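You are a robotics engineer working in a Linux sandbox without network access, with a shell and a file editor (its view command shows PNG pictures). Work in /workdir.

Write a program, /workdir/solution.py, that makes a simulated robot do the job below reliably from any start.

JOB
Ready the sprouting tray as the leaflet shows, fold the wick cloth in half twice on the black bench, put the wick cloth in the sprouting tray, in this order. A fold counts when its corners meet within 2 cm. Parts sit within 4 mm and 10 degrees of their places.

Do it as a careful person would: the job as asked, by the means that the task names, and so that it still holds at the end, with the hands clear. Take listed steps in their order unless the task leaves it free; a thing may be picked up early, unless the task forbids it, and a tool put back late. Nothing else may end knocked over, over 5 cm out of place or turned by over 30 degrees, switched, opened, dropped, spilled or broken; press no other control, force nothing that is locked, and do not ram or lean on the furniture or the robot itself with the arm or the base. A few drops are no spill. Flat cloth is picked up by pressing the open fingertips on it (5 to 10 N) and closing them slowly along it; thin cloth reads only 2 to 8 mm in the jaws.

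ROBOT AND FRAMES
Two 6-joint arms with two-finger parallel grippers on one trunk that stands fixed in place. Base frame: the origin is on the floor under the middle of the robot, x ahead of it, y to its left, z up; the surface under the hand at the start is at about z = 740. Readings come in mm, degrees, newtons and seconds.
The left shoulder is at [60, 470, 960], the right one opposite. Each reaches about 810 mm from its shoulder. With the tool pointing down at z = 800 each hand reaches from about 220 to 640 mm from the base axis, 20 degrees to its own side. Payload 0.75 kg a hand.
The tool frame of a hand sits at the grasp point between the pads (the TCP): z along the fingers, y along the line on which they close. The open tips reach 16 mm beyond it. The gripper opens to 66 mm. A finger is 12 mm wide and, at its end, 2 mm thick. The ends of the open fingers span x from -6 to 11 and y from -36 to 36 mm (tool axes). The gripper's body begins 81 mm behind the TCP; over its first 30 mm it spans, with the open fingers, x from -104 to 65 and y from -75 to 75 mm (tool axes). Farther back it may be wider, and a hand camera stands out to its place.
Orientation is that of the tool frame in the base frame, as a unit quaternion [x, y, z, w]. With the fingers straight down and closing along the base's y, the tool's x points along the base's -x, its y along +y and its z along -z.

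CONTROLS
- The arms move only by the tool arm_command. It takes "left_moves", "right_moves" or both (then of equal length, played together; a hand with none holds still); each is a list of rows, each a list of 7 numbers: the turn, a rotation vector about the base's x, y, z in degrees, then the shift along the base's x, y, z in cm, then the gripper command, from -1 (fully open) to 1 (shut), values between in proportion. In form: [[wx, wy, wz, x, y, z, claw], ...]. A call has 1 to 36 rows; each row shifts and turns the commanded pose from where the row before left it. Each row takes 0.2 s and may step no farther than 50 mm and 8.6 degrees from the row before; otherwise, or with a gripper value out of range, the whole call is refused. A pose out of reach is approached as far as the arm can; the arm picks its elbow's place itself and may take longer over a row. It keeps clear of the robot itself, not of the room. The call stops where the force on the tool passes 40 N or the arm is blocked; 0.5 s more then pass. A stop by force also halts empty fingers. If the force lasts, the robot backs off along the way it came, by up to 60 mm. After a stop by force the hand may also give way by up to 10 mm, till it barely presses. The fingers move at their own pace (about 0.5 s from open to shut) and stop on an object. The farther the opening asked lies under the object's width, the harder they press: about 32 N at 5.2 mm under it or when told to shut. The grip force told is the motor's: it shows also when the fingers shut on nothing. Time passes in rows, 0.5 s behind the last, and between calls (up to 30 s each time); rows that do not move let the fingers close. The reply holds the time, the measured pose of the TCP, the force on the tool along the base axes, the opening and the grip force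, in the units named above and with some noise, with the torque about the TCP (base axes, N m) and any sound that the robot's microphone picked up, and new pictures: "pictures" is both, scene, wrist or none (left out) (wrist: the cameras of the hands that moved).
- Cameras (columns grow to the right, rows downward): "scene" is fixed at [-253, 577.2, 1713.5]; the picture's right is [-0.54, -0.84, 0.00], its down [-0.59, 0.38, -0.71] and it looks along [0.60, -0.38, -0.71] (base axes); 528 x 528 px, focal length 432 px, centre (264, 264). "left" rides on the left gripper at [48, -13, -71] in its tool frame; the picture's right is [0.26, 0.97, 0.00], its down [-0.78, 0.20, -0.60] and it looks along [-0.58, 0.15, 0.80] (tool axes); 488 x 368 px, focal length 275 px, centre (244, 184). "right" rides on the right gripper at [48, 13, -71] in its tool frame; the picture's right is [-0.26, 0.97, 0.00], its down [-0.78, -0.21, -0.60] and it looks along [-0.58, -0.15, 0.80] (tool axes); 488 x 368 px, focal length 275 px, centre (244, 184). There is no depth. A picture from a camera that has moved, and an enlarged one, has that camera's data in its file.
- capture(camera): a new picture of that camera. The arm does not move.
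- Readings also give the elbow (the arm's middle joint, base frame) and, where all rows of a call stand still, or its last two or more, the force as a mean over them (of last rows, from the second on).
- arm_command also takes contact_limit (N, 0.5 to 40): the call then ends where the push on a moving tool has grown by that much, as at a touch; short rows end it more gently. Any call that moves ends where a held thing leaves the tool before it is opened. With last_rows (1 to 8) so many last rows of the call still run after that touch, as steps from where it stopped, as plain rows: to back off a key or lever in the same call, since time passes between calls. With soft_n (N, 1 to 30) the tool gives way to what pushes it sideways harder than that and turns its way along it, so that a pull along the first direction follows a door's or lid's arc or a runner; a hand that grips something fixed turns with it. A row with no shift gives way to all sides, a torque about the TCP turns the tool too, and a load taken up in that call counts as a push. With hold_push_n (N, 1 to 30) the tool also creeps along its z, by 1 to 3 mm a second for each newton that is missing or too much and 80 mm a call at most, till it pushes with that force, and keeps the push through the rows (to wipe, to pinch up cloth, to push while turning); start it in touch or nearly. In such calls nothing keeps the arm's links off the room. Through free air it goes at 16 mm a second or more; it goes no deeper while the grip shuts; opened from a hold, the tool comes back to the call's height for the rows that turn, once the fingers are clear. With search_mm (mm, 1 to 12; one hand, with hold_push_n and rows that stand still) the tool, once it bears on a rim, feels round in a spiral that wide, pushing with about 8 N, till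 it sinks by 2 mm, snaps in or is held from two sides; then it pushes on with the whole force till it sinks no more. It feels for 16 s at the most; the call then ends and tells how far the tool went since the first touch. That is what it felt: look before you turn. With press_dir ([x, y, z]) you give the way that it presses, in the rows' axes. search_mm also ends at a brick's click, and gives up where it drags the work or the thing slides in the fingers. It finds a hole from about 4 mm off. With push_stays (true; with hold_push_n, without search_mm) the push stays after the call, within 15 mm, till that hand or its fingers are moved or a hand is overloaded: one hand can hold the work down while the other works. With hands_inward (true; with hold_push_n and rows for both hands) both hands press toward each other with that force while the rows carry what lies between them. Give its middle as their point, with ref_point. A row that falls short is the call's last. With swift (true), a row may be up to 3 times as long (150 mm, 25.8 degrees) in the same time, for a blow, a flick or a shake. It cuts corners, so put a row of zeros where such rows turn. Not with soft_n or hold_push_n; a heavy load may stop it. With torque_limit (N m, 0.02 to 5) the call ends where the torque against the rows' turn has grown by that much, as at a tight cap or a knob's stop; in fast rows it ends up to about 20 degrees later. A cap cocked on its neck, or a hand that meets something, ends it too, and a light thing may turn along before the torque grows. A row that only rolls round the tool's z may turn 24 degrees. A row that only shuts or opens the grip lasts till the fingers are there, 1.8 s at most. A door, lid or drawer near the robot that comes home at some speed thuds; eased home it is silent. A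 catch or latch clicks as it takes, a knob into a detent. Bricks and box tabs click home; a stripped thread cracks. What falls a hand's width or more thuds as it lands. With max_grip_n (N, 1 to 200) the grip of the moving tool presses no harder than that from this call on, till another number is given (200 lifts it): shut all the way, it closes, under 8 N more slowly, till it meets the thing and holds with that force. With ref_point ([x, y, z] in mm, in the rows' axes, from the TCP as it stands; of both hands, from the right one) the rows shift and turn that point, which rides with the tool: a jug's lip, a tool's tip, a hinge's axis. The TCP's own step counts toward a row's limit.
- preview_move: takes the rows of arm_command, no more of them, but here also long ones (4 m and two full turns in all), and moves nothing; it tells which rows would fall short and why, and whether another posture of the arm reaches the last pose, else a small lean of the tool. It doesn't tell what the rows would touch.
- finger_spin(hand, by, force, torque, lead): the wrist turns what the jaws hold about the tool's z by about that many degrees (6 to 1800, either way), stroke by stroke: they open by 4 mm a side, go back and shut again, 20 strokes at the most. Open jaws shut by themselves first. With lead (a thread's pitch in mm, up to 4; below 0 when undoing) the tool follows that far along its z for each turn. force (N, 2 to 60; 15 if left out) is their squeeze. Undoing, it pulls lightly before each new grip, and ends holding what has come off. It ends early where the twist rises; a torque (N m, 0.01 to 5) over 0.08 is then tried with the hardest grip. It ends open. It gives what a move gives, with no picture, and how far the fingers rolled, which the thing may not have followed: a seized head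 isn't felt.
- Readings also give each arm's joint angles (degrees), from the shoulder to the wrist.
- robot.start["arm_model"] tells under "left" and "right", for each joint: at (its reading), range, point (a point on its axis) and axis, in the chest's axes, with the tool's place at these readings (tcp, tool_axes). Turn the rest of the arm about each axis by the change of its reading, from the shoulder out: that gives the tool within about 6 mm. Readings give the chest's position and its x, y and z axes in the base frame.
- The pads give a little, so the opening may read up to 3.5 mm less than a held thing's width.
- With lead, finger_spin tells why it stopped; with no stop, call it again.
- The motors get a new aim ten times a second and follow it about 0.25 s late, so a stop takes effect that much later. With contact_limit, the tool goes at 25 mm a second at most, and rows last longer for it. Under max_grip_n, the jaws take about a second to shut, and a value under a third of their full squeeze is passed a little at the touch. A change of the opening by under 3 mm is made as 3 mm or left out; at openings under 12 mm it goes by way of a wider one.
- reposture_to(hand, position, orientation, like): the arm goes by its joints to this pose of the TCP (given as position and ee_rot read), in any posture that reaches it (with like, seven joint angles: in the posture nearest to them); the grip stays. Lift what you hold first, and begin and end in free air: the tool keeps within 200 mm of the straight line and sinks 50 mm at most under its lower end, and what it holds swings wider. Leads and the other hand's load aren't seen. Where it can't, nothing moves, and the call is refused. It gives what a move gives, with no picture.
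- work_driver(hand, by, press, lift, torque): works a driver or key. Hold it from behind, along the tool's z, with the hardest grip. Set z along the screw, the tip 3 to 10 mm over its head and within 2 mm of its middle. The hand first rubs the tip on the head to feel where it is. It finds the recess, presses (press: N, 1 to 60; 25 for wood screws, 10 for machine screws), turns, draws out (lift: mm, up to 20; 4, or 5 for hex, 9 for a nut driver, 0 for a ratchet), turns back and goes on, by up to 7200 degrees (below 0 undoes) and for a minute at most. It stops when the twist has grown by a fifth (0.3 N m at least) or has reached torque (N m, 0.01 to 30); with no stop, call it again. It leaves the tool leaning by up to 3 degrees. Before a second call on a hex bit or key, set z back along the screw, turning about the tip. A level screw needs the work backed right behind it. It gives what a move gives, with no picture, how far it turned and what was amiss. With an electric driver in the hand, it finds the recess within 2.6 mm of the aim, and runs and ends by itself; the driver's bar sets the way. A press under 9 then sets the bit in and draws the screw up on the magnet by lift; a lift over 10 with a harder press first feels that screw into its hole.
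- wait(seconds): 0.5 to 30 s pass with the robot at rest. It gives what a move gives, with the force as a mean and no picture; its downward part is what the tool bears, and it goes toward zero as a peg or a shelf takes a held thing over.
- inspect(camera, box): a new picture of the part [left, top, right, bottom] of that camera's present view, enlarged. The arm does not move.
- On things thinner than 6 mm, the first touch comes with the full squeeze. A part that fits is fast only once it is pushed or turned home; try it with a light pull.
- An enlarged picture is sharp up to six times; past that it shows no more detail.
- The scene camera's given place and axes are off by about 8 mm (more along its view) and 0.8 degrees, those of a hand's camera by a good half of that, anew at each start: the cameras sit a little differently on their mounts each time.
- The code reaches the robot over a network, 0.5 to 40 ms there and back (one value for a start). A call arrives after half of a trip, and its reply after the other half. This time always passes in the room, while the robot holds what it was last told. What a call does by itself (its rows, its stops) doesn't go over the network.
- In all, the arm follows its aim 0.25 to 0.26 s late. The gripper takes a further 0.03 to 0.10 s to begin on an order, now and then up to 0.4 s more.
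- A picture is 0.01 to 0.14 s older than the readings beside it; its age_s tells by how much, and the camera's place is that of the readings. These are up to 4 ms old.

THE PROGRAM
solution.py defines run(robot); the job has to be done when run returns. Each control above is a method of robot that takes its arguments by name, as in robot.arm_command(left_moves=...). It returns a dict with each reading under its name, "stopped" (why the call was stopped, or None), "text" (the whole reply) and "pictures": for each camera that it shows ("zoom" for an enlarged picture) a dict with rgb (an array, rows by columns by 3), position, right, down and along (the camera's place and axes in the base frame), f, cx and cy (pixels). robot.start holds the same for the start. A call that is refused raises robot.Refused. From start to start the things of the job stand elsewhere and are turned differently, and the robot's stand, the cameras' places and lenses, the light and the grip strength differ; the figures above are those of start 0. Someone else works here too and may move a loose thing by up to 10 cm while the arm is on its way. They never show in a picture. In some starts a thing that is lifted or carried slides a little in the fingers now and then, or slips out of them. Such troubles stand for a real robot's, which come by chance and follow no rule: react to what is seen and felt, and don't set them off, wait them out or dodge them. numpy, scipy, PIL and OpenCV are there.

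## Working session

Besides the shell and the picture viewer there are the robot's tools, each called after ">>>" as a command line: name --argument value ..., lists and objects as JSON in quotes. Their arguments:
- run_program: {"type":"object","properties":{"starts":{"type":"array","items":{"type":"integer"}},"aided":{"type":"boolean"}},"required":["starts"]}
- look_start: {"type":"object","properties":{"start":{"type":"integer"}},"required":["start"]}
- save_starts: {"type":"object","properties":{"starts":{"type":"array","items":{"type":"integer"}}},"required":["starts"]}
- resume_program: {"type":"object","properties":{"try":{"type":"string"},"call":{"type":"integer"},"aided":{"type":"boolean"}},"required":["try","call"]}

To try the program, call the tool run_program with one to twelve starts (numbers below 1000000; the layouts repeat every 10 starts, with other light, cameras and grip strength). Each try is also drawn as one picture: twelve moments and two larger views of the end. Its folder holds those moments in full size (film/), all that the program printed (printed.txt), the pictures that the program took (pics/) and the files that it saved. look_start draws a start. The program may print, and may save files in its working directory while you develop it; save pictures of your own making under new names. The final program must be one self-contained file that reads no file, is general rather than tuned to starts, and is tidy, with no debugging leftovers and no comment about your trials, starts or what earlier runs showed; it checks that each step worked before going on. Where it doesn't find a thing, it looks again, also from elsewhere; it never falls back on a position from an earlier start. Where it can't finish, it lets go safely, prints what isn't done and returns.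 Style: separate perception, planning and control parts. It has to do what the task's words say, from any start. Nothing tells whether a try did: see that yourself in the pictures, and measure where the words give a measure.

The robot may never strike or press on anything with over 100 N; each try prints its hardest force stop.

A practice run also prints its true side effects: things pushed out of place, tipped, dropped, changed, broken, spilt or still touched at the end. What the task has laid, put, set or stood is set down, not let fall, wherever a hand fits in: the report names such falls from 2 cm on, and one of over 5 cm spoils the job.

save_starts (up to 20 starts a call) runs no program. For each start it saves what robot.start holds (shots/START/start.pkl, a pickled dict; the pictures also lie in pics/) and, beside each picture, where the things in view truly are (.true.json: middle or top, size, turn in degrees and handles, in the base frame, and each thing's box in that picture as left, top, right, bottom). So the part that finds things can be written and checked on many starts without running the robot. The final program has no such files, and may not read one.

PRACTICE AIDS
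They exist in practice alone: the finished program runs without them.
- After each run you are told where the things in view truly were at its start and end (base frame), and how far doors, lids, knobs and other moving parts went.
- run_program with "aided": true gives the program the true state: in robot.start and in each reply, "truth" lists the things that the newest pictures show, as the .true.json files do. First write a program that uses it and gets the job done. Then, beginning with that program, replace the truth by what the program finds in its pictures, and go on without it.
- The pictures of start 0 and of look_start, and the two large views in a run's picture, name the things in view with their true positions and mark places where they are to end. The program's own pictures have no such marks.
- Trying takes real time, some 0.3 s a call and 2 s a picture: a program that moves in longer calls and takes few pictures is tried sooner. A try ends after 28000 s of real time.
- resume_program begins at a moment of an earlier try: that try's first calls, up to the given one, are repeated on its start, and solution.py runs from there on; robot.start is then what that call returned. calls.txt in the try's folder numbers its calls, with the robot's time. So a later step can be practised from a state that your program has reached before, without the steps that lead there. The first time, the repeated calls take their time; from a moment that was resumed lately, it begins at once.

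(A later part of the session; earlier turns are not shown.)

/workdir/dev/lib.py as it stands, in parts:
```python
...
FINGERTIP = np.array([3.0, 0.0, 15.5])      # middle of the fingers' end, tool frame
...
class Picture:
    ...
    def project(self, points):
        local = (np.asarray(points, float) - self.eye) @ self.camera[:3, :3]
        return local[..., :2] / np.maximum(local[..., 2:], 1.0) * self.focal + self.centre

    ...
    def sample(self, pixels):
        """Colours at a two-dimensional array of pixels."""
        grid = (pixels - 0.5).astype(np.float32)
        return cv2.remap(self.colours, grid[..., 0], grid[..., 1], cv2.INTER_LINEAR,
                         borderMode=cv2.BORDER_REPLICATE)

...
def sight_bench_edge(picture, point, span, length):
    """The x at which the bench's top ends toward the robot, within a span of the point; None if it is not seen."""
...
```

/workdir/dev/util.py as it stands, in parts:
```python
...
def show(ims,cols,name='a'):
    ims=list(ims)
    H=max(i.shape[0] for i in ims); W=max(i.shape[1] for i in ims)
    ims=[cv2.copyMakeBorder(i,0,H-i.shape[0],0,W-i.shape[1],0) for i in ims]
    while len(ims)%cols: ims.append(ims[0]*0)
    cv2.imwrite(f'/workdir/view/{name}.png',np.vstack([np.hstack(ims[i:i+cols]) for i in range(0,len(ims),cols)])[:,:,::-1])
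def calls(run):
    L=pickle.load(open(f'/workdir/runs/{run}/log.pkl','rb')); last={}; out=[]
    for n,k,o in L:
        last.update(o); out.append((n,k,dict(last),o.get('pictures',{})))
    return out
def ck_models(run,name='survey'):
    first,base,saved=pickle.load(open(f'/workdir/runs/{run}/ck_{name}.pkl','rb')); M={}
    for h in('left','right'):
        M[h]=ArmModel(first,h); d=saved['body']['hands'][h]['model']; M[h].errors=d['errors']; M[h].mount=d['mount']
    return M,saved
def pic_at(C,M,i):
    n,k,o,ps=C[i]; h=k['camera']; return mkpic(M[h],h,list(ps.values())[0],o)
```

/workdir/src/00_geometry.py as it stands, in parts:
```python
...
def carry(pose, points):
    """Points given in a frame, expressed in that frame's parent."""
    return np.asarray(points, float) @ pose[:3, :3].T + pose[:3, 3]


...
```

View /workdir/view/a.png

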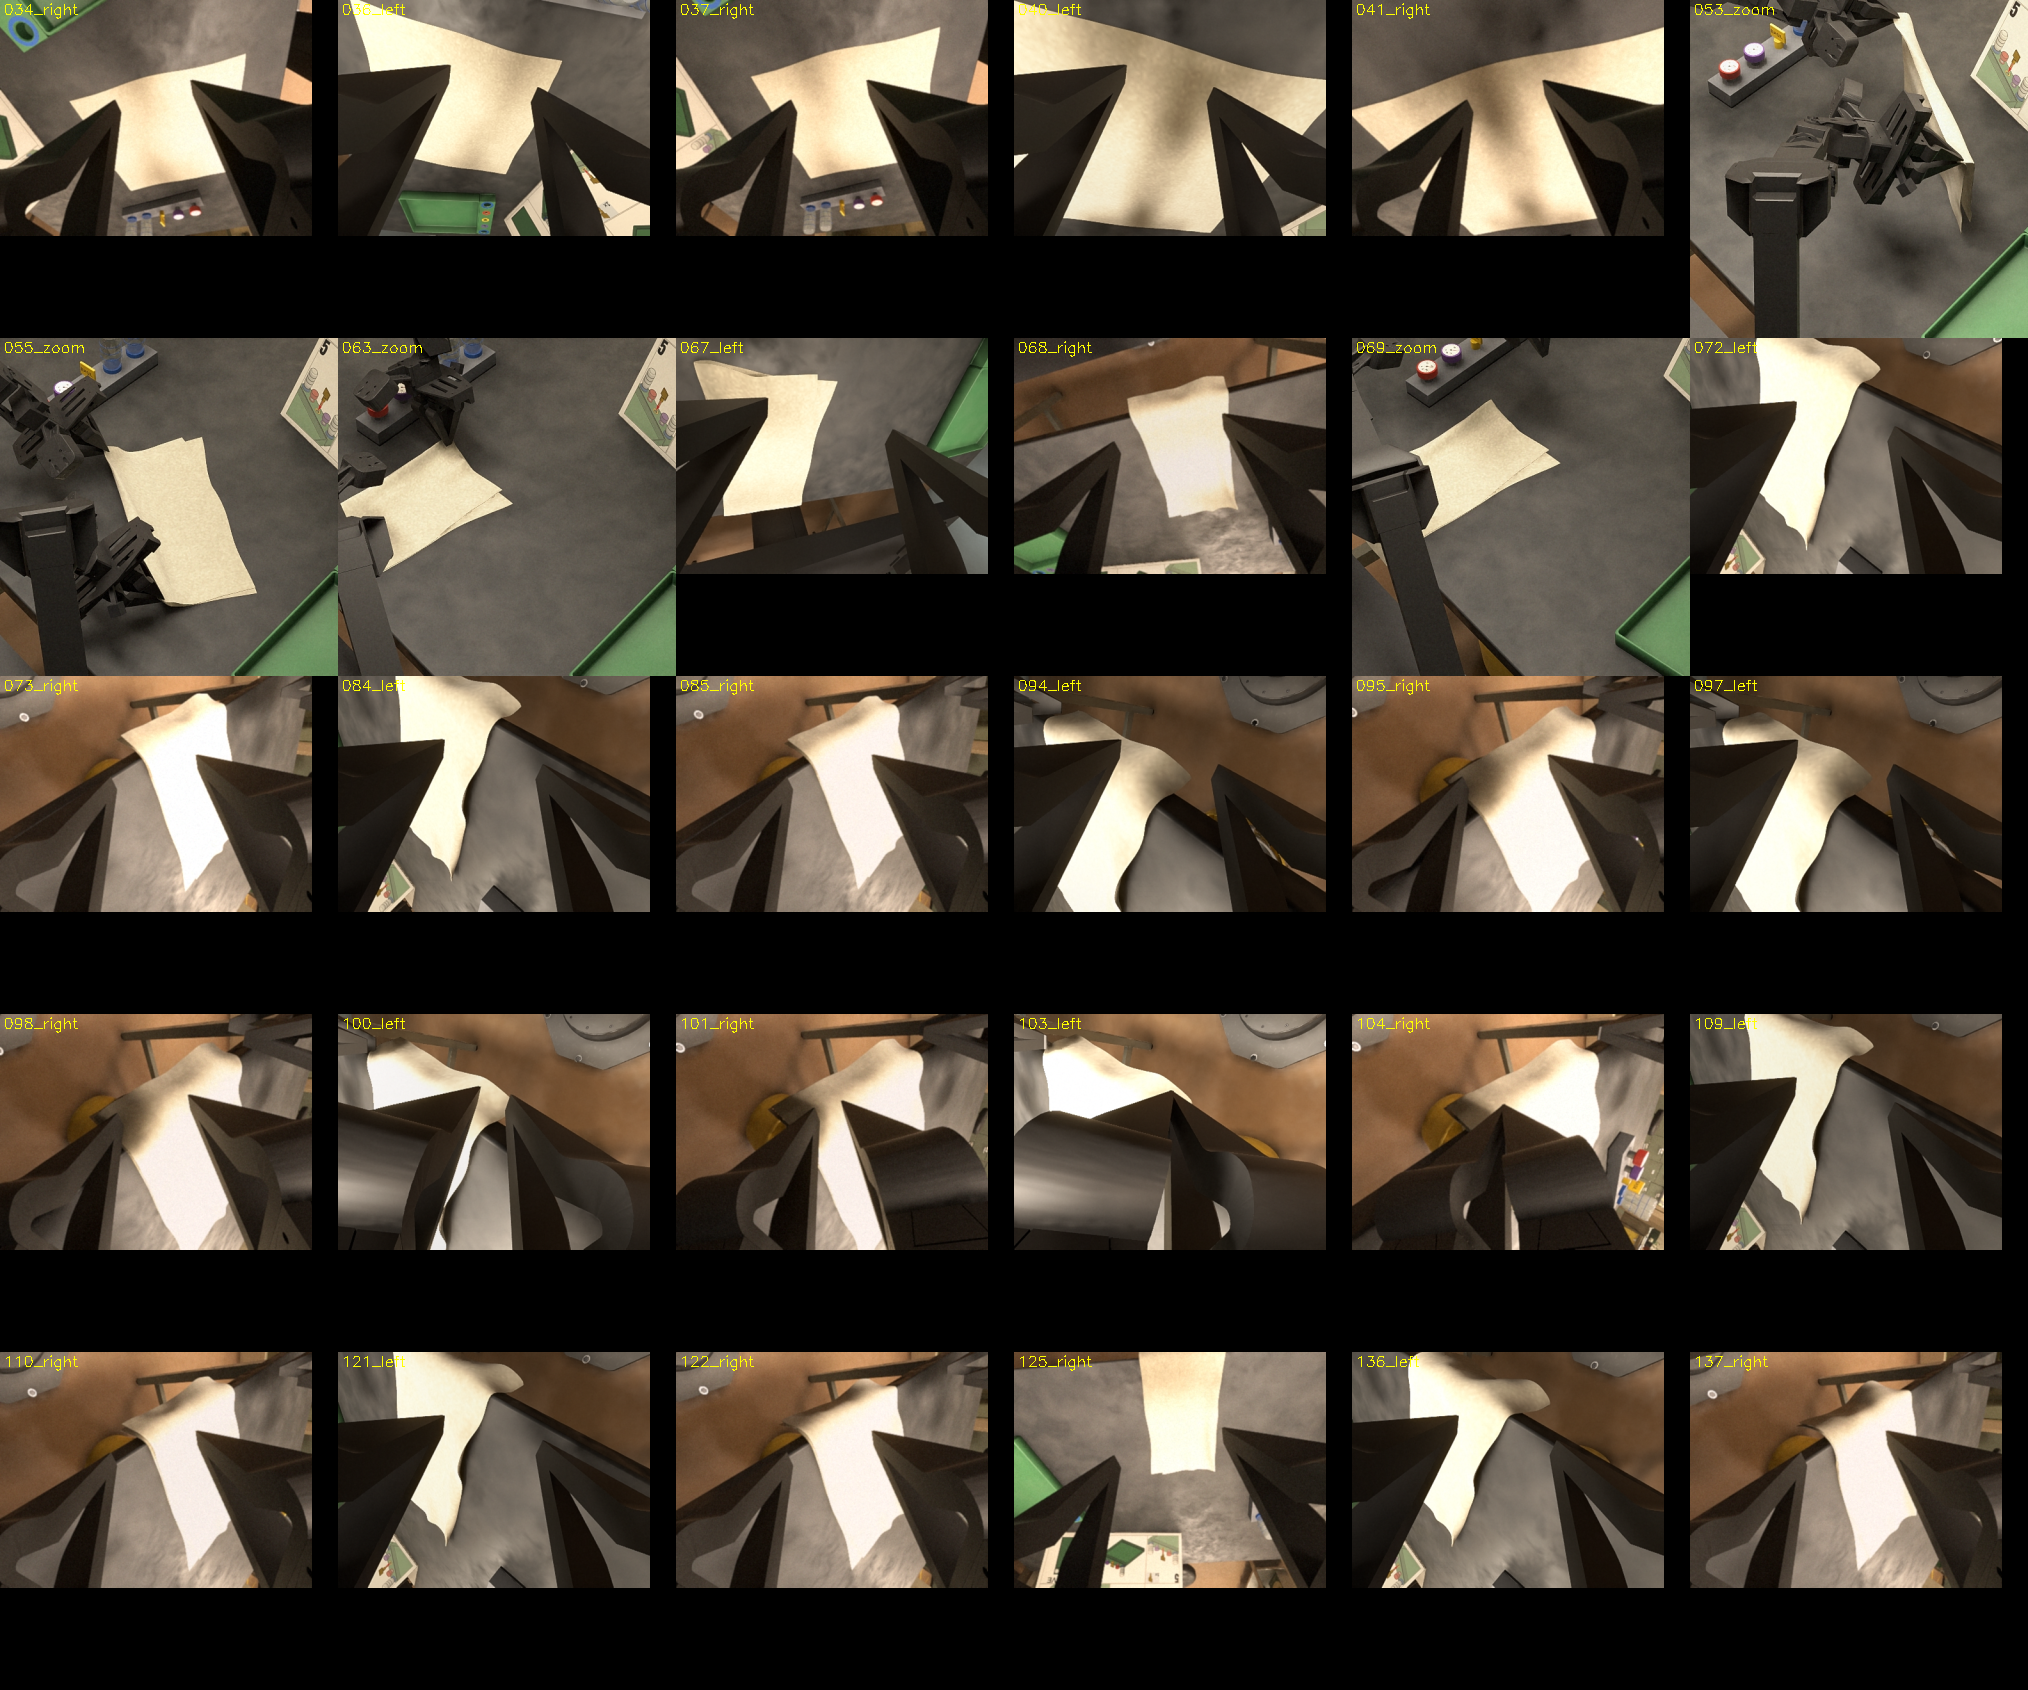

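```bash
cd /workdir && cat src/10_model.py && sed -n '1,140p' src/70_parts.py
```

```text
# ============================================================================
# The robot's model: kinematics and the errors of its readings
# ============================================================================

FULL_OPENING = 66.0
FINGERTIP = np.array([3.0, 0.0, 15.5])      # middle of the fingers' end, tool frame
PAD = np.array([2.0, 0.0, 5.0])             # where the pads bear on a part


class ArmModel:
    """Tells where a hand and its camera truly are, given what the motors read."""

    JOINTS = [0, 1, 3, 4, 5, 6]
    OFFSET_SPREAD = np.array([0.7, 2.0, 2.0, 2.5, 3.0, 2.5])
    BEND_SPREAD = np.array([1.0, 1.0])
    MOUNT_TURN_SPREAD = 0.3

    def __init__(self, start, side):
        data = start["arm_model"][side]
        chest = np.array(start["chest position"], float)
        self.home = np.array(data["at"], float)[self.JOINTS]
        self.limits = np.array(data["range"], float)[self.JOINTS]
        self.points = np.array(data["point"], float)[self.JOINTS] + chest
        self.axes = unit(np.array(data["axis"], float)[self.JOINTS])
        axes = Rotation.from_matrix(np.array(data["tool_axes"]).T).as_matrix()
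        self.tool = frame(axes, data["tcp"] + chest)
        self.shoulder = self.points[1]
        self.hand_length = np.linalg.norm(self.tool[:3, 3] - self.points[4])
        upper = self.points[2] - self.shoulder
        self.upper_length = np.linalg.norm(upper)
        self.fore_length = np.linalg.norm(self.points[4] - self.points[2])
        self.least_rise = np.radians(90.0 - angle_between(upper, UP) - (self.limits[1, 1] - self.home[1]))
        self.errors = np.zeros(8)
        self.mount = np.eye(4)

    def forward(self, joints, with_jacobian=False):
        pose, axes, points = np.eye(4), [], []
        for axis, point, angle in zip(self.axes, self.points, joints - self.home):
            axes.append(pose[:3, :3] @ axis)
            points.append(carry(pose, point))
            turn = rotation(axis * angle)
            pose = pose @ frame(turn, point - turn @ point)
        pose = pose @ self.tool
        if not with_jacobian:
            return pose
        linear = np.radians(np.cross(axes, pose[:3, 3] - points))
        return pose, np.vstack([linear.T, np.transpose(axes)])

    def solve(self, pose, joints):
        """The joint angles for a pose, in the posture nearest to the given one."""
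        weights = np.array([1.0, 1.0, 1.0, 3.0, 3.0, 3.0])
        joints = np.array(joints, float)
        for _ in range(60):
            now, jacobian = self.forward(joints, True)
            miss = difference(pose, now) * weights
            if np.abs(miss).max() < 0.01:
                break
            jacobian = jacobian * weights[:, None]
            step = np.linalg.solve(jacobian.T @ jacobian + 0.01 * np.eye(6), jacobian.T @ miss)
            joints += step * min(1.0, 12.0 / np.abs(step).max())
        return joints

    def refined(self, joints, pose):
        """Joint angles that agree best with their own rounded readings and with the tool's."""
        now, jacobian = self.forward(joints, True)
        weights = np.array([0.5, 0.5, 0.5, 0.7, 0.7, 0.7])
        jacobian = jacobian * weights[:, None]
        return joints + np.linalg.solve(jacobian.T @ jacobian + np.eye(6), jacobian.T @ (difference(pose, now) * weights))

    def joint_errors(self, joints, errors):
        """Fixed offsets, and the bend of shoulder and elbow under their weight."""
        upper = np.sin(np.radians(joints[1] + 11.0))
        fore = np.sin(np.radians(joints[1] + joints[2]))
        bend = np.zeros(6)
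        bend[1] = errors[6] * (0.6 * upper + 0.4 * fore)
        bend[2] = errors[7] * fore
        return errors[:6] + bend

    def true_pose(self, joints, errors=None):
        errors = self.errors if errors is None else errors
        return self.forward(joints + self.joint_errors(joints, errors))

    def reading_for(self, pose, joints):
        """The joint readings at which the tool truly has this pose."""
        true = self.solve(pose, joints + self.joint_errors(joints, self.errors))
        for _ in range(2):
            joints = true - self.joint_errors(joints, self.errors)
        return joints

    def winding(self, joints):
        """Roughly the tool's azimuth, counted on past half a turn."""
        return self.axes[0, 2] * (joints[0] - joints[5] - joints[3] * np.cos(np.radians(joints[4])))

    def spare_reach(self, pose):
        """How much farther the arm could stretch with the tool in this pose."""
        wrist = pose[:3, 3] - self.hand_length * pose[:3, 2] - self.shoulder
        out = np.hypot(*wrist[:2])
        rise = max(np.arctan2(wrist[2], out), self.least_rise)
        return self.fore_length - np.hypot(out - self.upper_length * np.cos(rise),
                                           wrist[2] - self.upper_length * np.sin(rise))

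    def calibrate(self, sightings):
        """Fit the errors to sightings of one thing that stands still on the bench.

        Returns the thing's pose and the worst remaining misfit, in standard deviations, or None if it is too bad.
        """
        play = np.diag(np.array([0.8, 0.8, 0.8, 0.2, 0.2, 0.2]) ** 2)
        whiten = [np.linalg.cholesky(np.linalg.inv(s.covariance + play)).T for s in sightings]
        seen = [inverse(s.picture.camera) @ s.pose for s in sightings]
        last = sightings[-1].pose
        spread = np.r_[self.OFFSET_SPREAD, self.BEND_SPREAD, [self.MOUNT_TURN_SPREAD] * 3]

        def turned_mount(x):
            return frame(rotation(x[8:11]), FINGERTIP) @ frame(None, -FINGERTIP) @ self.mount

        def thing(x):
            return level_frame([last[0, 3] + x[11], last[1, 3] + x[12], BENCH_Z], yaw_of(last) + x[13])

        def misfit(x):
            mount, place = turned_mount(x), thing(x)
            parts = [w @ difference(self.true_pose(s.picture.joints, x[:8]) @ mount @ relative, place)
                     for s, relative, w in zip(sightings, seen, whiten)]
            return np.concatenate(parts + [x[:11] / spread])

        best = least_squares(misfit, np.r_[self.errors, np.zeros(6)], loss="soft_l1", f_scale=2.0)
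        if len(sightings) < 4 or np.abs(best.fun).max() > 7.0:
            return last, None
        self.errors, self.mount = best.x[:8], turned_mount(best.x)
        return thing(best.x), float(np.abs(best.fun).max())


# ============================================================================
# The job: readying the tray
# ============================================================================

RACK_WEIGHT, RACK_WIDTH, RACK_GRIP_Z = 5.5, 48.0, 10.0
CLOSE_UP = (130, 0, 358, 230)       # the window of a hand's picture that shows a held part and what is under it
IN_PLACE = 12.0                     # a thing seen farther than this from where it was believed is looked at again


class Dropped(Trouble):
    """What the hand held has slipped out of it."""


def search(hand, holder, calibrated=True, others=tuple):
    """Look for the tray or the rack from one place after another, and note where it is.

    others() gives the solids that may hide it.
    """
    spots = [(560, 240), (560, 400), (560, 80), (420, 240), (420, 400), (420, 80), (660, 300), (560, 540)]
    if hand.side == "right":
        spots = [(590, 400), (560, 250), (560, 540), (420, 400), (420, 250), (500, 80), (420, 540), (680, 400)]
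    spots = [np.array([x, hand.sign * y, BENCH_Z]) for x, y in spots]
    if holder.pose is not None:
        spots.insert(0, holder.pose[:3, 3])
    for spot in spots:
        hand.move(*over(hand, view_pose(hand, spot, bearing(hand, spot) * 0.6, 0.0, (-130, 0, 270))))
        sighting = sight_holder(hand.look(), holder, calibrated, others(), anywhere=True)
        if sighting:
            holder.pose = sighting.pose
            return sighting
    raise Trouble(f"the {holder.name} was not found")


def calibrate(body, pairs):
    """Each hand looks at its holder from several sides, which shows the errors of its readings."""
    views = [(0, 4, (-35, 0, 150)), (42, 22, (-10, 0, 135)), (0, 30, (-15, 0, 135)), (-42, 22, (-10, 0, 135)),
             (-20, 0, (-20, 0, 130))]
    for _ in range(3):
        sightings = {hand: [search(hand, holder, False)] for hand, holder in pairs.items()}
        for turn, tilt, offset in views:
            points = {hand: carry(holder.pose, UP * SOCKET_TOP) for hand, holder in pairs.items()}
            body.move({hand: [view_pose(hand, point, bearing(hand, point) + turn, tilt, offset)]
                       for hand, point in points.items()})
            for hand, holder in pairs.items():
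                sighting = sight_holder(hand.look(), holder, False)
                if sighting:
                    sightings[hand].append(sighting)
                    holder.pose = sighting.pose
        for hand, holder in list(pairs.items()):
            holder.pose, misfit = hand.model.calibrate(sightings[hand])
            note("calibrated", hand.side, len(sightings[hand]), hand.model.errors, misfit, holder.pose[:3, 3])
            if misfit is not None:
                del pairs[hand]
        if not pairs:
            return
    raise Trouble("the hands' views of the tray and the rack do not agree")


def locate(holder, picture, others=()):
    """Note the holder's pose by a picture. Returns how far it is from where it was believed; inf if not seen."""
    sighting = sight_holder(picture, holder, others=others)
    if sighting is None:
        note("  locate", holder.name, "failed")
        return np.inf
    step = difference(sighting.pose, holder.pose)
    note("  locate", holder.name, step, sighting.matched, sighting.share)
    holder.pose = sighting.pose
    return max(np.linalg.norm(step[:3]), 2.0 * abs(step[5]))


def close_in(hand, holder, lookout):
    """Go to the pose lookout() and look, till the holder is where it was believed."""
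    for _ in range(4):
        hand.move(*over(hand, lookout(), TRAVEL_Z - 60))
        moved = locate(holder, hand.look())
        if moved < IN_PLACE:
            return
        if moved == np.inf:
            search(hand, holder)
    raise Trouble(f"the {holder.name} could not be kept in view")


def grip_rack(hand, rack, place):
    """Grip the rack by its middle, in a way that reaches the place too. Returns whether the hand has it."""
    def grip():
        spots = [(carry(pose, [4, 0, RACK_GRIP_Z]), yaw_of(pose)) for pose in (rack.pose, place)]
        return rack.pose @ aimed([4.0, 0.0, RACK_GRIP_Z], 0.0, easy_tilt(hand, spots, 8.0, 19.0))

    hand.aperture = FULL_OPENING
    close_in(hand, rack, lambda: backed(grip(), 110.0))
    hand.move(shifted(grip(), UP * 60), shifted(grip(), UP * 26))
    if locate(rack, hand.look()) > IN_PLACE:
        return False
    hand.settle(shifted(grip(), UP * 24), level=3.0, height=5.0)
    hand.move(grip(), speed=SLOW)
    hand.settle(grip(), level=2.5, height=3.0)
    hand.set_opening(SHUT, 3)
    note("rack gripped", hand.opening, difference(hand.pose, grip()))
    return abs(hand.opening - RACK_WIDTH) < 4.0


def carry_rack(hand, rack, place):
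    """Carry the gripped rack just clear of the bench and set it down, or as far as it stays in the fingers."""
    held = inverse(hand.pose) @ rack.pose
    down = place @ inverse(held)
    for pose, speed, load in ((shifted(hand.pose, UP * 20), SLOW, RACK_WEIGHT), (shifted(down, UP * 18), STEADY, RACK_WEIGHT),
                              (shifted(down, UP * 4), SLOW, RACK_WEIGHT), (down, SLOW, 0.0)):
        hand.load = load
        stopped = hand.move(pose, speed=speed)
        note("rack", difference(hand.pose, pose), hand.force, hand.opening)
        if stopped or hand.opening < RACK_WIDTH - 6.0:
            hand.load = 0.0
            hand.shift(UP * (down[2, 3] - hand.pose[2, 3]) * (hand.opening > RACK_WIDTH - 6.0), SLOW)
            break
    pose = hand.pose @ held
    rack.pose = level_frame([*pose[:2, 3], BENCH_Z], yaw_of(pose))


def move_rack(hand, rack, place):
    """Bring the rack to a new pose. Returns where it was taken from."""
    origin = None
    for _ in range(5):
        if grip_rack(hand, rack, place):
            origin = rack.pose if origin is None else origin
            carry_rack(hand, rack, place)
        if hand.aperture == SHUT:
            hand.set_opening(FULL_OPENING, 3)
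        hand.move(within_reach(hand, shifted(hand.pose, UP * 60)), within_reach(hand, backed(hand.pose, 130.0)))
        if locate(rack, hand.look()) == np.inf:
            search(hand, rack)
        miss = difference(rack.pose, place)
        if origin is not None and np.linalg.norm(miss[:3]) < 20.0 and abs(miss[5]) < 8.0:
            return origin
    raise Trouble("the socket block could not be moved")


class HeldPart:
    """A part in the fingers, with its pose in the tool frame."""

    def __init__(self, hand, kind, pose):
```

```bash
cd /workdir && cat src/20_vision.py | sed -n '1,328p'
```

```text
# ============================================================================
# Perception: pictures, and fitting solids to their edges
# ============================================================================

def colour_features(rgb):
    """Two measures of tint that do not depend on the light's strength, and brightness."""
    r, g, b = np.moveaxis(np.log(np.asarray(rgb, np.float32) + 12.0), -1, 0)
    return np.stack([r - g, b - (r + g) / 2, (r + g + b) / 6], -1)


class Picture:
    """A picture, with the pose that its camera is believed to have."""

    def __init__(self, data, camera=None):
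        self.rgb = np.ascontiguousarray(data["rgb"], dtype=np.uint8)
        self.colours = self.rgb.astype(np.float32)
        self.focal = float(data["f"])
        self.centre = np.array([data["cx"], data["cy"]], float)
        self.size = np.array(self.rgb.shape[1::-1])
        self.camera = stated_camera(data) if camera is None else camera
        self.tool = None
        self.joints = None
        self.hidden = np.zeros(self.rgb.shape[:2], np.uint8)

    @property
    def eye(self):
        return self.camera[:3, 3]

    def project(self, points):
        local = (np.asarray(points, float) - self.eye) @ self.camera[:3, :3]
        return local[..., :2] / np.maximum(local[..., 2:], 1.0) * self.focal + self.centre

    def scale_at(self, point):
        """Pixels per mm."""
        return self.focal / np.linalg.norm(point - self.eye)

    def rays(self, pixels):
        flat = (np.asarray(pixels, float) - self.centre) / self.focal
        return unit(np.concatenate([flat, np.ones_like(flat[..., :1])], -1) @ self.camera[:3, :3].T)

    def on_level(self, pixels, z):
        """Where the pixels' rays meet a level plane; very far off if they do not."""
        rays = self.rays(pixels)
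        return self.eye + rays * ((z - self.eye[2]) / np.minimum(rays[..., 2], -1e-3))[..., None]

    def lookup(self, image, pixels):
        column, row = np.moveaxis(np.clip(pixels, 0, self.size - 1).astype(int), -1, 0)
        return image[row, column]

    def shows(self, pixels, margin=2.0):
        inside = np.all((pixels > margin) & (pixels < self.size - margin), -1)
        return inside & (self.lookup(self.hidden, pixels) == 0)

    def sample(self, pixels):
        """Colours at a two-dimensional array of pixels."""
        grid = (pixels - 0.5).astype(np.float32)
        return cv2.remap(self.colours, grid[..., 0], grid[..., 1], cv2.INTER_LINEAR,
                         borderMode=cv2.BORDER_REPLICATE)

    def hide_fingers(self, opening):
        for sign in (1, -1):
            corners = []
            for height, margin in ((-1.0, 1.2), (25.0, 1.8), (45.0, 4.0), (68.0, 9.0)):
                for x in (7.8 + 0.205 * height + margin, -1.9 - 0.365 * height - margin):
                    for y in (-0.8, 2.4 + 0.43 * height + margin):
                        corners.append([x, sign * (opening / 2 + y), FINGERTIP[2] - height])
            pixels = np.clip(self.project(carry(self.tool, corners)), -20000, 20000)
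            cv2.fillConvexPoly(self.hidden, cv2.convexHull(pixels.astype(np.int32)), 1)


def stated_camera(data):
    axes = np.stack([data["right"], data["down"], data["along"]], 1)
    return frame(Rotation.from_matrix(axes).as_matrix(), data["position"])


def stated_tool(reply, side):
    return frame(Rotation.from_quat(reply[side + "_ee_rot"]).as_matrix(), reply[side + "_position"])


COLOURS = {
    "red": (205, 55, 40), "purple": (120, 65, 150), "yellow": (230, 180, 40),
    "blue": (45, 90, 175), "green": (75, 130, 75), "white": (240, 240, 240),
    "clear": (150, 150, 150), "grey": (120, 120, 120), "metal": (np.nan, np.nan, np.nan),
}


@dataclass
class Solid:
    """A box between two corners, or the upright cylinder inside that box.

    Its edges are looked for only in pictures with at least the given scale, in
    pixels per mm. A solid of no colour only hides what is behind it.
    """
    low: np.ndarray
    high: np.ndarray
    colour: str
    round: bool = False
    scale: float = 0.0
    pose: np.ndarray = field(default_factory=lambda: np.eye(4))

    def placed(self, pose, traced=True):
        return Solid(self.low, self.high, self.colour, self.round, self.scale if traced else np.inf, pose @ self.pose)

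    def hit(self, eye, rays):
        """Distance along each ray to the solid (inf for a miss), and the face that it meets."""
        start = carry(inverse(self.pose), eye)
        rays = rays @ self.pose[:3, :3] + 1e-12
        a, b = (self.low - start) / rays, (self.high - start) / rays
        near, far = np.minimum(a, b), np.maximum(a, b)
        if self.round:
            offset = (start - (self.low + self.high) / 2)[:2]
            square = (rays[:, :2] ** 2).sum(1)
            middle = -(rays[:, :2] @ offset) / square
            spread = middle ** 2 - (offset @ offset - ((self.high[0] - self.low[0]) / 2) ** 2) / square
            half = np.where(spread > 0, np.sqrt(np.abs(spread)), -1.0)
            near[:, :2], far[:, :2] = (middle - half)[:, None], (middle + half)[:, None]
        enter = near.max(1)
        return np.where((enter < far.min(1)) & (enter > 0), enter, np.inf), near.argmax(1)

    def edges(self, eye):
        """Points on the edges and on the outline, each with the edge's direction."""
        middle, size = (self.low + self.high) / 2, self.high - self.low
        points, directions = [], []

        def add_line(start, direction, length):
            count = int(np.clip(length / 2.5, 2, 30))
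            along = (np.arange(count) + 0.5) / count * length
            points.append(start + along[:, None] * direction)
            directions.append(np.tile(direction, (count, 1)))

        if self.round:
            radius = size[0] / 2
            angles = np.linspace(0, 2 * np.pi, int(16 + 1.5 * radius), endpoint=False)
            spokes = np.stack([np.cos(angles), np.sin(angles), 0 * angles], 1)
            for z in ([self.high[2]] if size[2] < 1 else [self.low[2], self.high[2]]):
                points.append([middle[0], middle[1], z] + radius * spokes)
                directions.append(np.cross(UP, spokes))
            offset = carry(inverse(self.pose), eye) - middle
            if size[2] >= 1 and np.hypot(*offset[:2]) > radius:
                grazing = np.degrees(np.arccos(radius / np.hypot(*offset[:2])))
                for sign in (1, -1):
                    foot = middle - UP * size[2] / 2 + radius * heading(azimuth_of(offset) + sign * grazing)
                    add_line(foot, UP, size[2])
        else:
            for axis in np.flatnonzero(size > 5):
                for corner in ((0, 0), (0, 1), (1, 0), (1, 1)):
                    add_line(self.low + np.insert(corner, axis, 0) * size, np.eye(3)[axis], size[axis])
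        return carry(self.pose, np.vstack(points)), np.vstack(directions) @ self.pose[:3, :3].T


def box(x, y, z, colour):
    low, high = np.array([x, y, z], float).T
    return Solid(low, high, colour)


def cylinder(radius, z, colour, at=(0.0, 0.0), scale=0.0):
    low = np.array([at[0] - radius, at[1] - radius, z[0]], float)
    high = np.array([at[0] + radius, at[1] + radius, z[1]], float)
    return Solid(low, high, colour, True, scale)


def first_hits(solids, eye, rays):
    """For each ray the index of the nearest solid (-1 for none), its face and its distance."""
    hits = [solid.hit(eye, rays) for solid in solids]
    distances, faces = np.array([h[0] for h in hits]), np.array([h[1] for h in hits])
    nearest, each = distances.argmin(0), np.arange(len(rays))
    distance = distances[nearest, each]
    return np.where(np.isfinite(distance), nearest, -1), faces[nearest, each], distance


def image_normals(picture, points, directions):
    pixels = picture.project(points)
    along = unit(picture.project(points + 0.05 * directions) - pixels)
    return pixels, np.stack([-along[:, 1], along[:, 0]], 1)


def visible_edges(picture, solids):
    """Edge points that the picture should show, with their direction and change of colour."""
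    traced = [(i, *s.edges(picture.eye)) for i, s in enumerate(solids)
              if s.colour and picture.scale_at(carry(s.pose, (s.low + s.high) / 2)) > s.scale]
    owner = np.concatenate([np.full(len(points), i) for i, points, _ in traced])
    points, directions = np.vstack([t[1] for t in traced]), np.vstack([t[2] for t in traced])
    pixels, normals = image_normals(picture, points, directions)
    distance = np.linalg.norm(points - picture.eye, axis=1)
    step = normals * (0.3 * picture.focal / distance)[:, None]
    (a, face_a, far_a), (b, face_b, far_b) = (
        first_hits(solids, picture.eye, picture.rays(pixels + sign * step)) for sign in (-1, 1))
    names = np.array([s.colour or "" for s in solids] + ["grey"])
    crease = (a == b) & (face_a != face_b) & (names[a] == "grey")
    keep = picture.shows(pixels) & ((a == owner) | (b == owner)) & (names[a] != "") & (names[b] != "")
    keep &= crease | (names[a] != names[b]) | ((a < 0) != (b < 0))
    keep &= np.abs(np.minimum(far_a, far_b) - distance) < 4.0
    features = colour_features([COLOURS[name or "grey"] for name in names])
    features[-1, 2] = np.nan
    change = np.nan_to_num(features[b] - features[a])
    change[np.linalg.norm(change, axis=1) < 0.2] = 0.0
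    return points[keep], directions[keep], unit(change[keep])


def find_edges(picture, pixels, normals, changes, reach):
    """Look along each normal for an edge of the expected kind: its offset, and whether there is one."""
    offsets = np.arange(-reach - 2.0, reach + 2.01, 0.5)
    profiles = picture.sample(pixels[:, None] + offsets[None, :, None] * normals[:, None])
    strength = np.linalg.norm(gaussian_filter1d(profiles, 1.8, axis=1, order=1), axis=-1)
    slopes = unit(gaussian_filter1d(colour_features(profiles), 2.2, axis=1, order=1))
    agreement = np.where(changes.any(1)[:, None], (slopes * changes[:, None]).sum(-1), 1.0)
    peak = (strength >= np.roll(strength, 1, 1)) & (strength > np.roll(strength, -1, 1))
    score = np.sqrt(strength) * peak * (agreement > 0.3) * agreement * np.exp(-0.5 * (offsets / reach) ** 2)
    score[:, np.abs(offsets) > reach] = 0.0
    best, each = np.clip(score.argmax(1), 1, len(offsets) - 2), np.arange(len(pixels))
    before, top, after = (strength[each, best + k] for k in (-1, 0, 1))
    fine = np.clip(0.5 * (before - after) / np.minimum(before - 2 * top + after, -1e-6), -1, 1)
    offset = offsets[best] + 0.5 * fine
    found = (score[each, best] > 0) & (top > 1.5) & picture.shows(pixels + offset[:, None] * normals)
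    return offset, found


@dataclass
class Sighting:
    """A thing's pose as fitted in one picture."""
    picture: Picture
    pose: np.ndarray
    covariance: np.ndarray
    matched: int
    share: float


def fit_pose(picture, edges_at, pose, spread, reaches, expected=None):
    """Move a pose till the edges that edges_at(pose) lists lie on those in the picture.

    spread tells how far it may lie from the expected pose, as six deviations
    or as their covariance; reaches are the searches' lengths in pixels.
    """
    expected = pose if expected is None else expected
    prior = np.linalg.inv(spread if np.ndim(spread) == 2 else np.diag(np.square(spread, dtype=float)))
    information, close = prior, np.zeros(1, bool)
    for reach in reaches:
        points, directions, changes = edges_at(pose)
        if len(points) < 6:
            return Sighting(picture, pose, np.linalg.inv(prior), 0, 0.0)
        pixels, normals = image_normals(picture, points, directions)
        offset, found = find_edges(picture, pixels, normals, changes, reach)
        targets = pixels + offset[:, None] * normals
        local = carry(inverse(pose), points)

        def misses(trial):
            return ((picture.project(carry(trial, local)) - targets) * normals).sum(1)

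        noise = max(0.8, reach / 3.0)
        for tolerance in (reach / 2.0, reach / 3.0, reach / 4.0):
            miss = misses(pose)
            jacobian = np.stack([(misses(nudged(pose, 0.01 * e)) - miss) / 0.01 for e in np.eye(6)], 1)
            weight = found / (1 + (miss / tolerance) ** 2) ** 2 / noise ** 2
            information = jacobian.T @ (weight[:, None] * jacobian) + prior
            pull = jacobian.T @ (weight * miss) + prior @ difference(pose, expected)
            pose = nudged(pose, -np.linalg.solve(information, pull))
        close = found & (np.abs(misses(pose)) < max(1.0, reach / 2.5))
    return Sighting(picture, pose, np.linalg.inv(information), int(close.sum()), float(close.mean()))


def fit_solids(picture, solids, pose, spread, reaches, others=(), expected=None):
    """Fit a thing made of solids, with reaches in mm; others are placed solids that may hide it."""
    reaches = np.maximum(2.0, np.multiply(reaches, picture.scale_at(pose[:3, 3])))
    others = [solid.placed(np.eye(4), traced=False) for solid in others]

    def edges_at(trial):
        return visible_edges(picture, [solid.placed(trial) for solid in solids] + others)

    return fit_pose(picture, edges_at, pose, spread, reaches, expected)


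def sweep(picture, solids, poses, shifts, step, others=()):
    """Each pose, moved by the shift with which its edges agree best with the picture; the best of them first."""
    blur = max(1.2, 0.65 * step * picture.scale_at(poses[0][:3, 3]))
    smooth = cv2.GaussianBlur(colour_features(picture.rgb), (0, 0), blur)
    down, across = (slope * blur for slope in np.gradient(smooth, axis=(0, 1)))
    others = [solid.placed(np.eye(4), traced=False) for solid in others]
    trials = []
    for pose in poses:
        edges = visible_edges(picture, [solid.placed(pose) for solid in solids] + others)
        points, directions, changes = (data[::1 + len(data) // 150] for data in edges)
        _, normals = image_normals(picture, points, directions)
        pixels = picture.project(points + shifts[:, None])
        slopes = picture.lookup(across, pixels) * normals[:, :1] + picture.lookup(down, pixels) * normals[:, 1:]
        scores = np.where(changes.any(1), np.tanh((slopes * changes).sum(-1) / 0.07),
                          0.6 * np.tanh(np.abs(slopes[..., 2]) / 0.05))
        scores = (scores * picture.shows(pixels)).sum(1) * len(edges[0]) / max(len(points), 1)
        trials.append((scores.max(), shifted(pose, shifts[scores.argmax()])))
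    return [pose for _, pose in sorted(trials, key=lambda trial: -trial[0])]


def grid(first, second, step):
    """Shifts a step apart that fill the parallelogram spanned by two vectors, either way."""
    a, b = (np.linspace(-1, 1, 2 * int(np.linalg.norm(v) / step) + 1)[:, None] * v for v in (first, second))
    return (a[:, None] + b).reshape(-1, 3)


def finger_edges(opening):
    """The fingertips' outline in the tool frame: points, and directions with the finger on one hand."""
    points, directions = [], []
    for sign in (1, -1):
        front, back = np.array([7.8, opening / 2, FINGERTIP[2]]), np.array([-1.9, opening / 2, FINGERTIP[2]])
        for start, line, first, last, count in (
                (front + [0, 2.4, 0], np.array([8.2, 17.15, -40.0]), 0.05, 0.7, 12),
                (front, back - front, 0.15, 0.85, 6),
                (back, np.array([-14.6, 4.1, -40.0]), 0.05, 1.0, 14)):
            points.append((start + np.linspace(first, last, count)[:, None] * line) * [1, sign, 1])
            way = -1.0 if count == 12 else 1.0
            directions.append(np.tile(unit(line) * [1, sign, 1] * way * sign, (count, 1)))
    return np.vstack(points), np.vstack(directions)


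def find_camera_mount(data, tool, opening):
    """The hand camera's true pose in the tool frame, from the fingertips in its picture."""
    picture = Picture(data, inverse(tool) @ stated_camera(data))
    points, directions = finger_edges(opening)
    _, normals = image_normals(picture, points, directions)
    shifts = np.mgrid[-14:14.1:1.0, -14:14.1:1.0, -15:15.1:2.5].reshape(3, -1).T @ picture.camera[:3, :3].T
    pixels = picture.project(points + shifts[:, None])
    light = cv2.GaussianBlur(colour_features(picture.rgb)[..., 2], (0, 0), 0.7)
    contrast = picture.lookup(light, pixels + 4 * normals) - picture.lookup(light, pixels - 4 * normals)
    guess = frame(None, shifts[np.clip(contrast, -0.25, 0.3).sum(1).argmax()])
    lighter = np.tile(UP, (len(points), 1))
    fit = fit_pose(picture, lambda pose: (carry(pose, points), directions @ pose[:3, :3].T, lighter),
                   guess, [15, 15, 15, 0.5, 0.5, 0.5], (8, 5, 3, 2, 2), np.eye(4))
    return inverse(fit.pose) @ picture.camera, fit.share
```

```bash
cd /workdir/dev && cat > n1.py <<'EOF'
from util import *
ims=[]
for run,ck,idx in (('091_start6','091_start6',None),('071_start17','063_start17',None)):
    M,_=ck_models(ck); C=calls(run)
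    caps=[i for i,(n,k,o,p) in enumerate(C) if n=='capture' and k['camera']!='scene']
    sel=[i for i in caps if abs(pic_at(C,M,i).tool[2,2]+np.cos(np.radians(40)))<0.06 and 775<carry(pic_at(C,M,i).tool,FINGERTIP)[2]<800 and pic_at(C,M,i).tool[0,3]<290][:2]
    for i in sel:
        p=pic_at(C,M,i); h=C[i][1]['camera']; s=1 if h=='left' else -1
        y=(155 if s>0 else -45)
        e=sight_bench_edge(p,[265,y],14.,36.); print(run,i,h,p.eye,e)
        im=cv2.resize(np.clip(p.rgb*1.8,0,255).astype(np.uint8),None,fx=2,fy=2,interpolation=cv2.INTER_CUBIC)
        for x,c in ((e,(255,0,0)),(e+10,(0,255,0))):
            for yy in np.arange(y-18,y+19,6): cv2.circle(im,tuple(int(v) for v in p.project([x,yy,740])*2),2,c,-1)
        offs=np.arange(285,245,-1.); px=p.project(np.array([[[x,yy,740] for x in offs] for yy in np.arange(y-15,y+16,3)]))
        print(np.c_[offs,p.sample(px).mean(0)].astype(int).T)
        ims.append(im[:480])
show(ims,2)
EOF
python3 n1.py
```

```text
091_start6 60 right [212.12 -88.84 876.83] 276.5
[[285 284 283 282 281 280 279 278 277 276 275 274 273 272 271 270 269 268 267 266 265 264 263 262 261 260 259 258 257 256 255 254 253 252 251 250 249 248 247 246]
 [129 127 126 127 125 125 124 104  74  56  44  44  45  44  44  45  46  75 120 125 122 118 113 108  98  89  91  96 100 105 108 111 114 114 115 118 119 122 122 124]
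 [114 112 111 112 110 109 109  90  63  46  33  33  32  33  32  32  31  51  83  84  82  80  77  74  68  60  62  66  69  72  74  76  79  79  79  81  81  84  84  85]
 [ 99  97  96  96  94  94  95  78  52  36  24  22  22  22  22  21  18  23  36  31  31  32  32  33  35  35  37  41  43  45  46  47  49  49  49  51  51  53  53  54]]
091_start6 69 left [216.86 210.21 863.24] 258.5
[[285 284 283 282 281 280 279 278 277 276 275 274 273 272 271 270 269 268 267 266 265 264 263 262 261 260 259 258 257 256 255 254 253 252 251 250 249 248 247 246]
 [116 115 115 114 113 112 111 110 109 108 106 104 103 101 100  99  97  96  95  93  92  90  88  86  86  73  49  35  26  28  28  27  25  30  85  85  85  85  83  83]
 [107 106 106 105 105 104 103 102 101  99  98  96  95  94  92  91  90  88  87  86  84  83  81  80  79  67  45  30  19  21  20  19  18  18  64  62  61  61  60  60]
 [ 96  96  96  95  95  93  92  92  90  89  88  86  85  84  83  82  81  79  78  77  75  74  73  71  71  61  40  26  13  13  13  12  11   8  44  40  40  39  39  38]]
071_start17 32 left [224.67 203.36 872.21] 270.0
[[285 284 283 282 281 280 279 278 277 276 275 274 273 272 271 270 269 268 267 266 265 264 263 262 261 260 259 258 257 256 255 254 253 252 251 250 249 248 247 246]
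 [ 90  89  88  87  85  84  83  82  80  78  78  76  75  67  39  30  18  20  20  21  21  20  72  71  71  70  70  70  69  69  69  69  69  69  68  68  69  69  69  68]
 [ 81  81  80  78  77  76  75  74  72  71  70  69  67  60  34  26  13  14  14  15  14  11  53  49  49  49  48  48  48  48  48  47  47  47  47  47  47  48  47  47]
 [ 74  73  72  71  70  68  67  67  65  64  64  62  61  55  30  22   9   8   8   9   9   4  38  31  31  30  30  30  29  30  30  29  29  29  29  29  29  30  30  30]]
071_start17 33 right [214.88 -96.52 877.48] 264.5
[[285 284 283 282 281 280 279 278 277 276 275 274 273 272 271 270 269 268 267 266 265 264 263 262 261 260 259 258 257 256 255 254 253 252 251 250 249 248 247 246]
 [ 87  86  84  83  81  80  78  78  77  76  75  75  74  73  73  72  72  72  70  54  39  29  24  27  27  28  30  41  63  68  69  69  70  71  72  73  73  74  74  75]
 [ 80  79  76  76  74  73  71  71  70  70  69  68  68  67  66  65  65  65  64  49  35  25  17  19  19  20  20  29  46  49  49  49  50  51  52  52  53  53  54  54]
 [ 73  72  71  70  68  67  66  65  65  64  63  63  62  61  60  60  60  60  59  45  31  21  12  12  12  13  13  18  32  33  33  33  34  34  34  35  35  35  36  36]]
```

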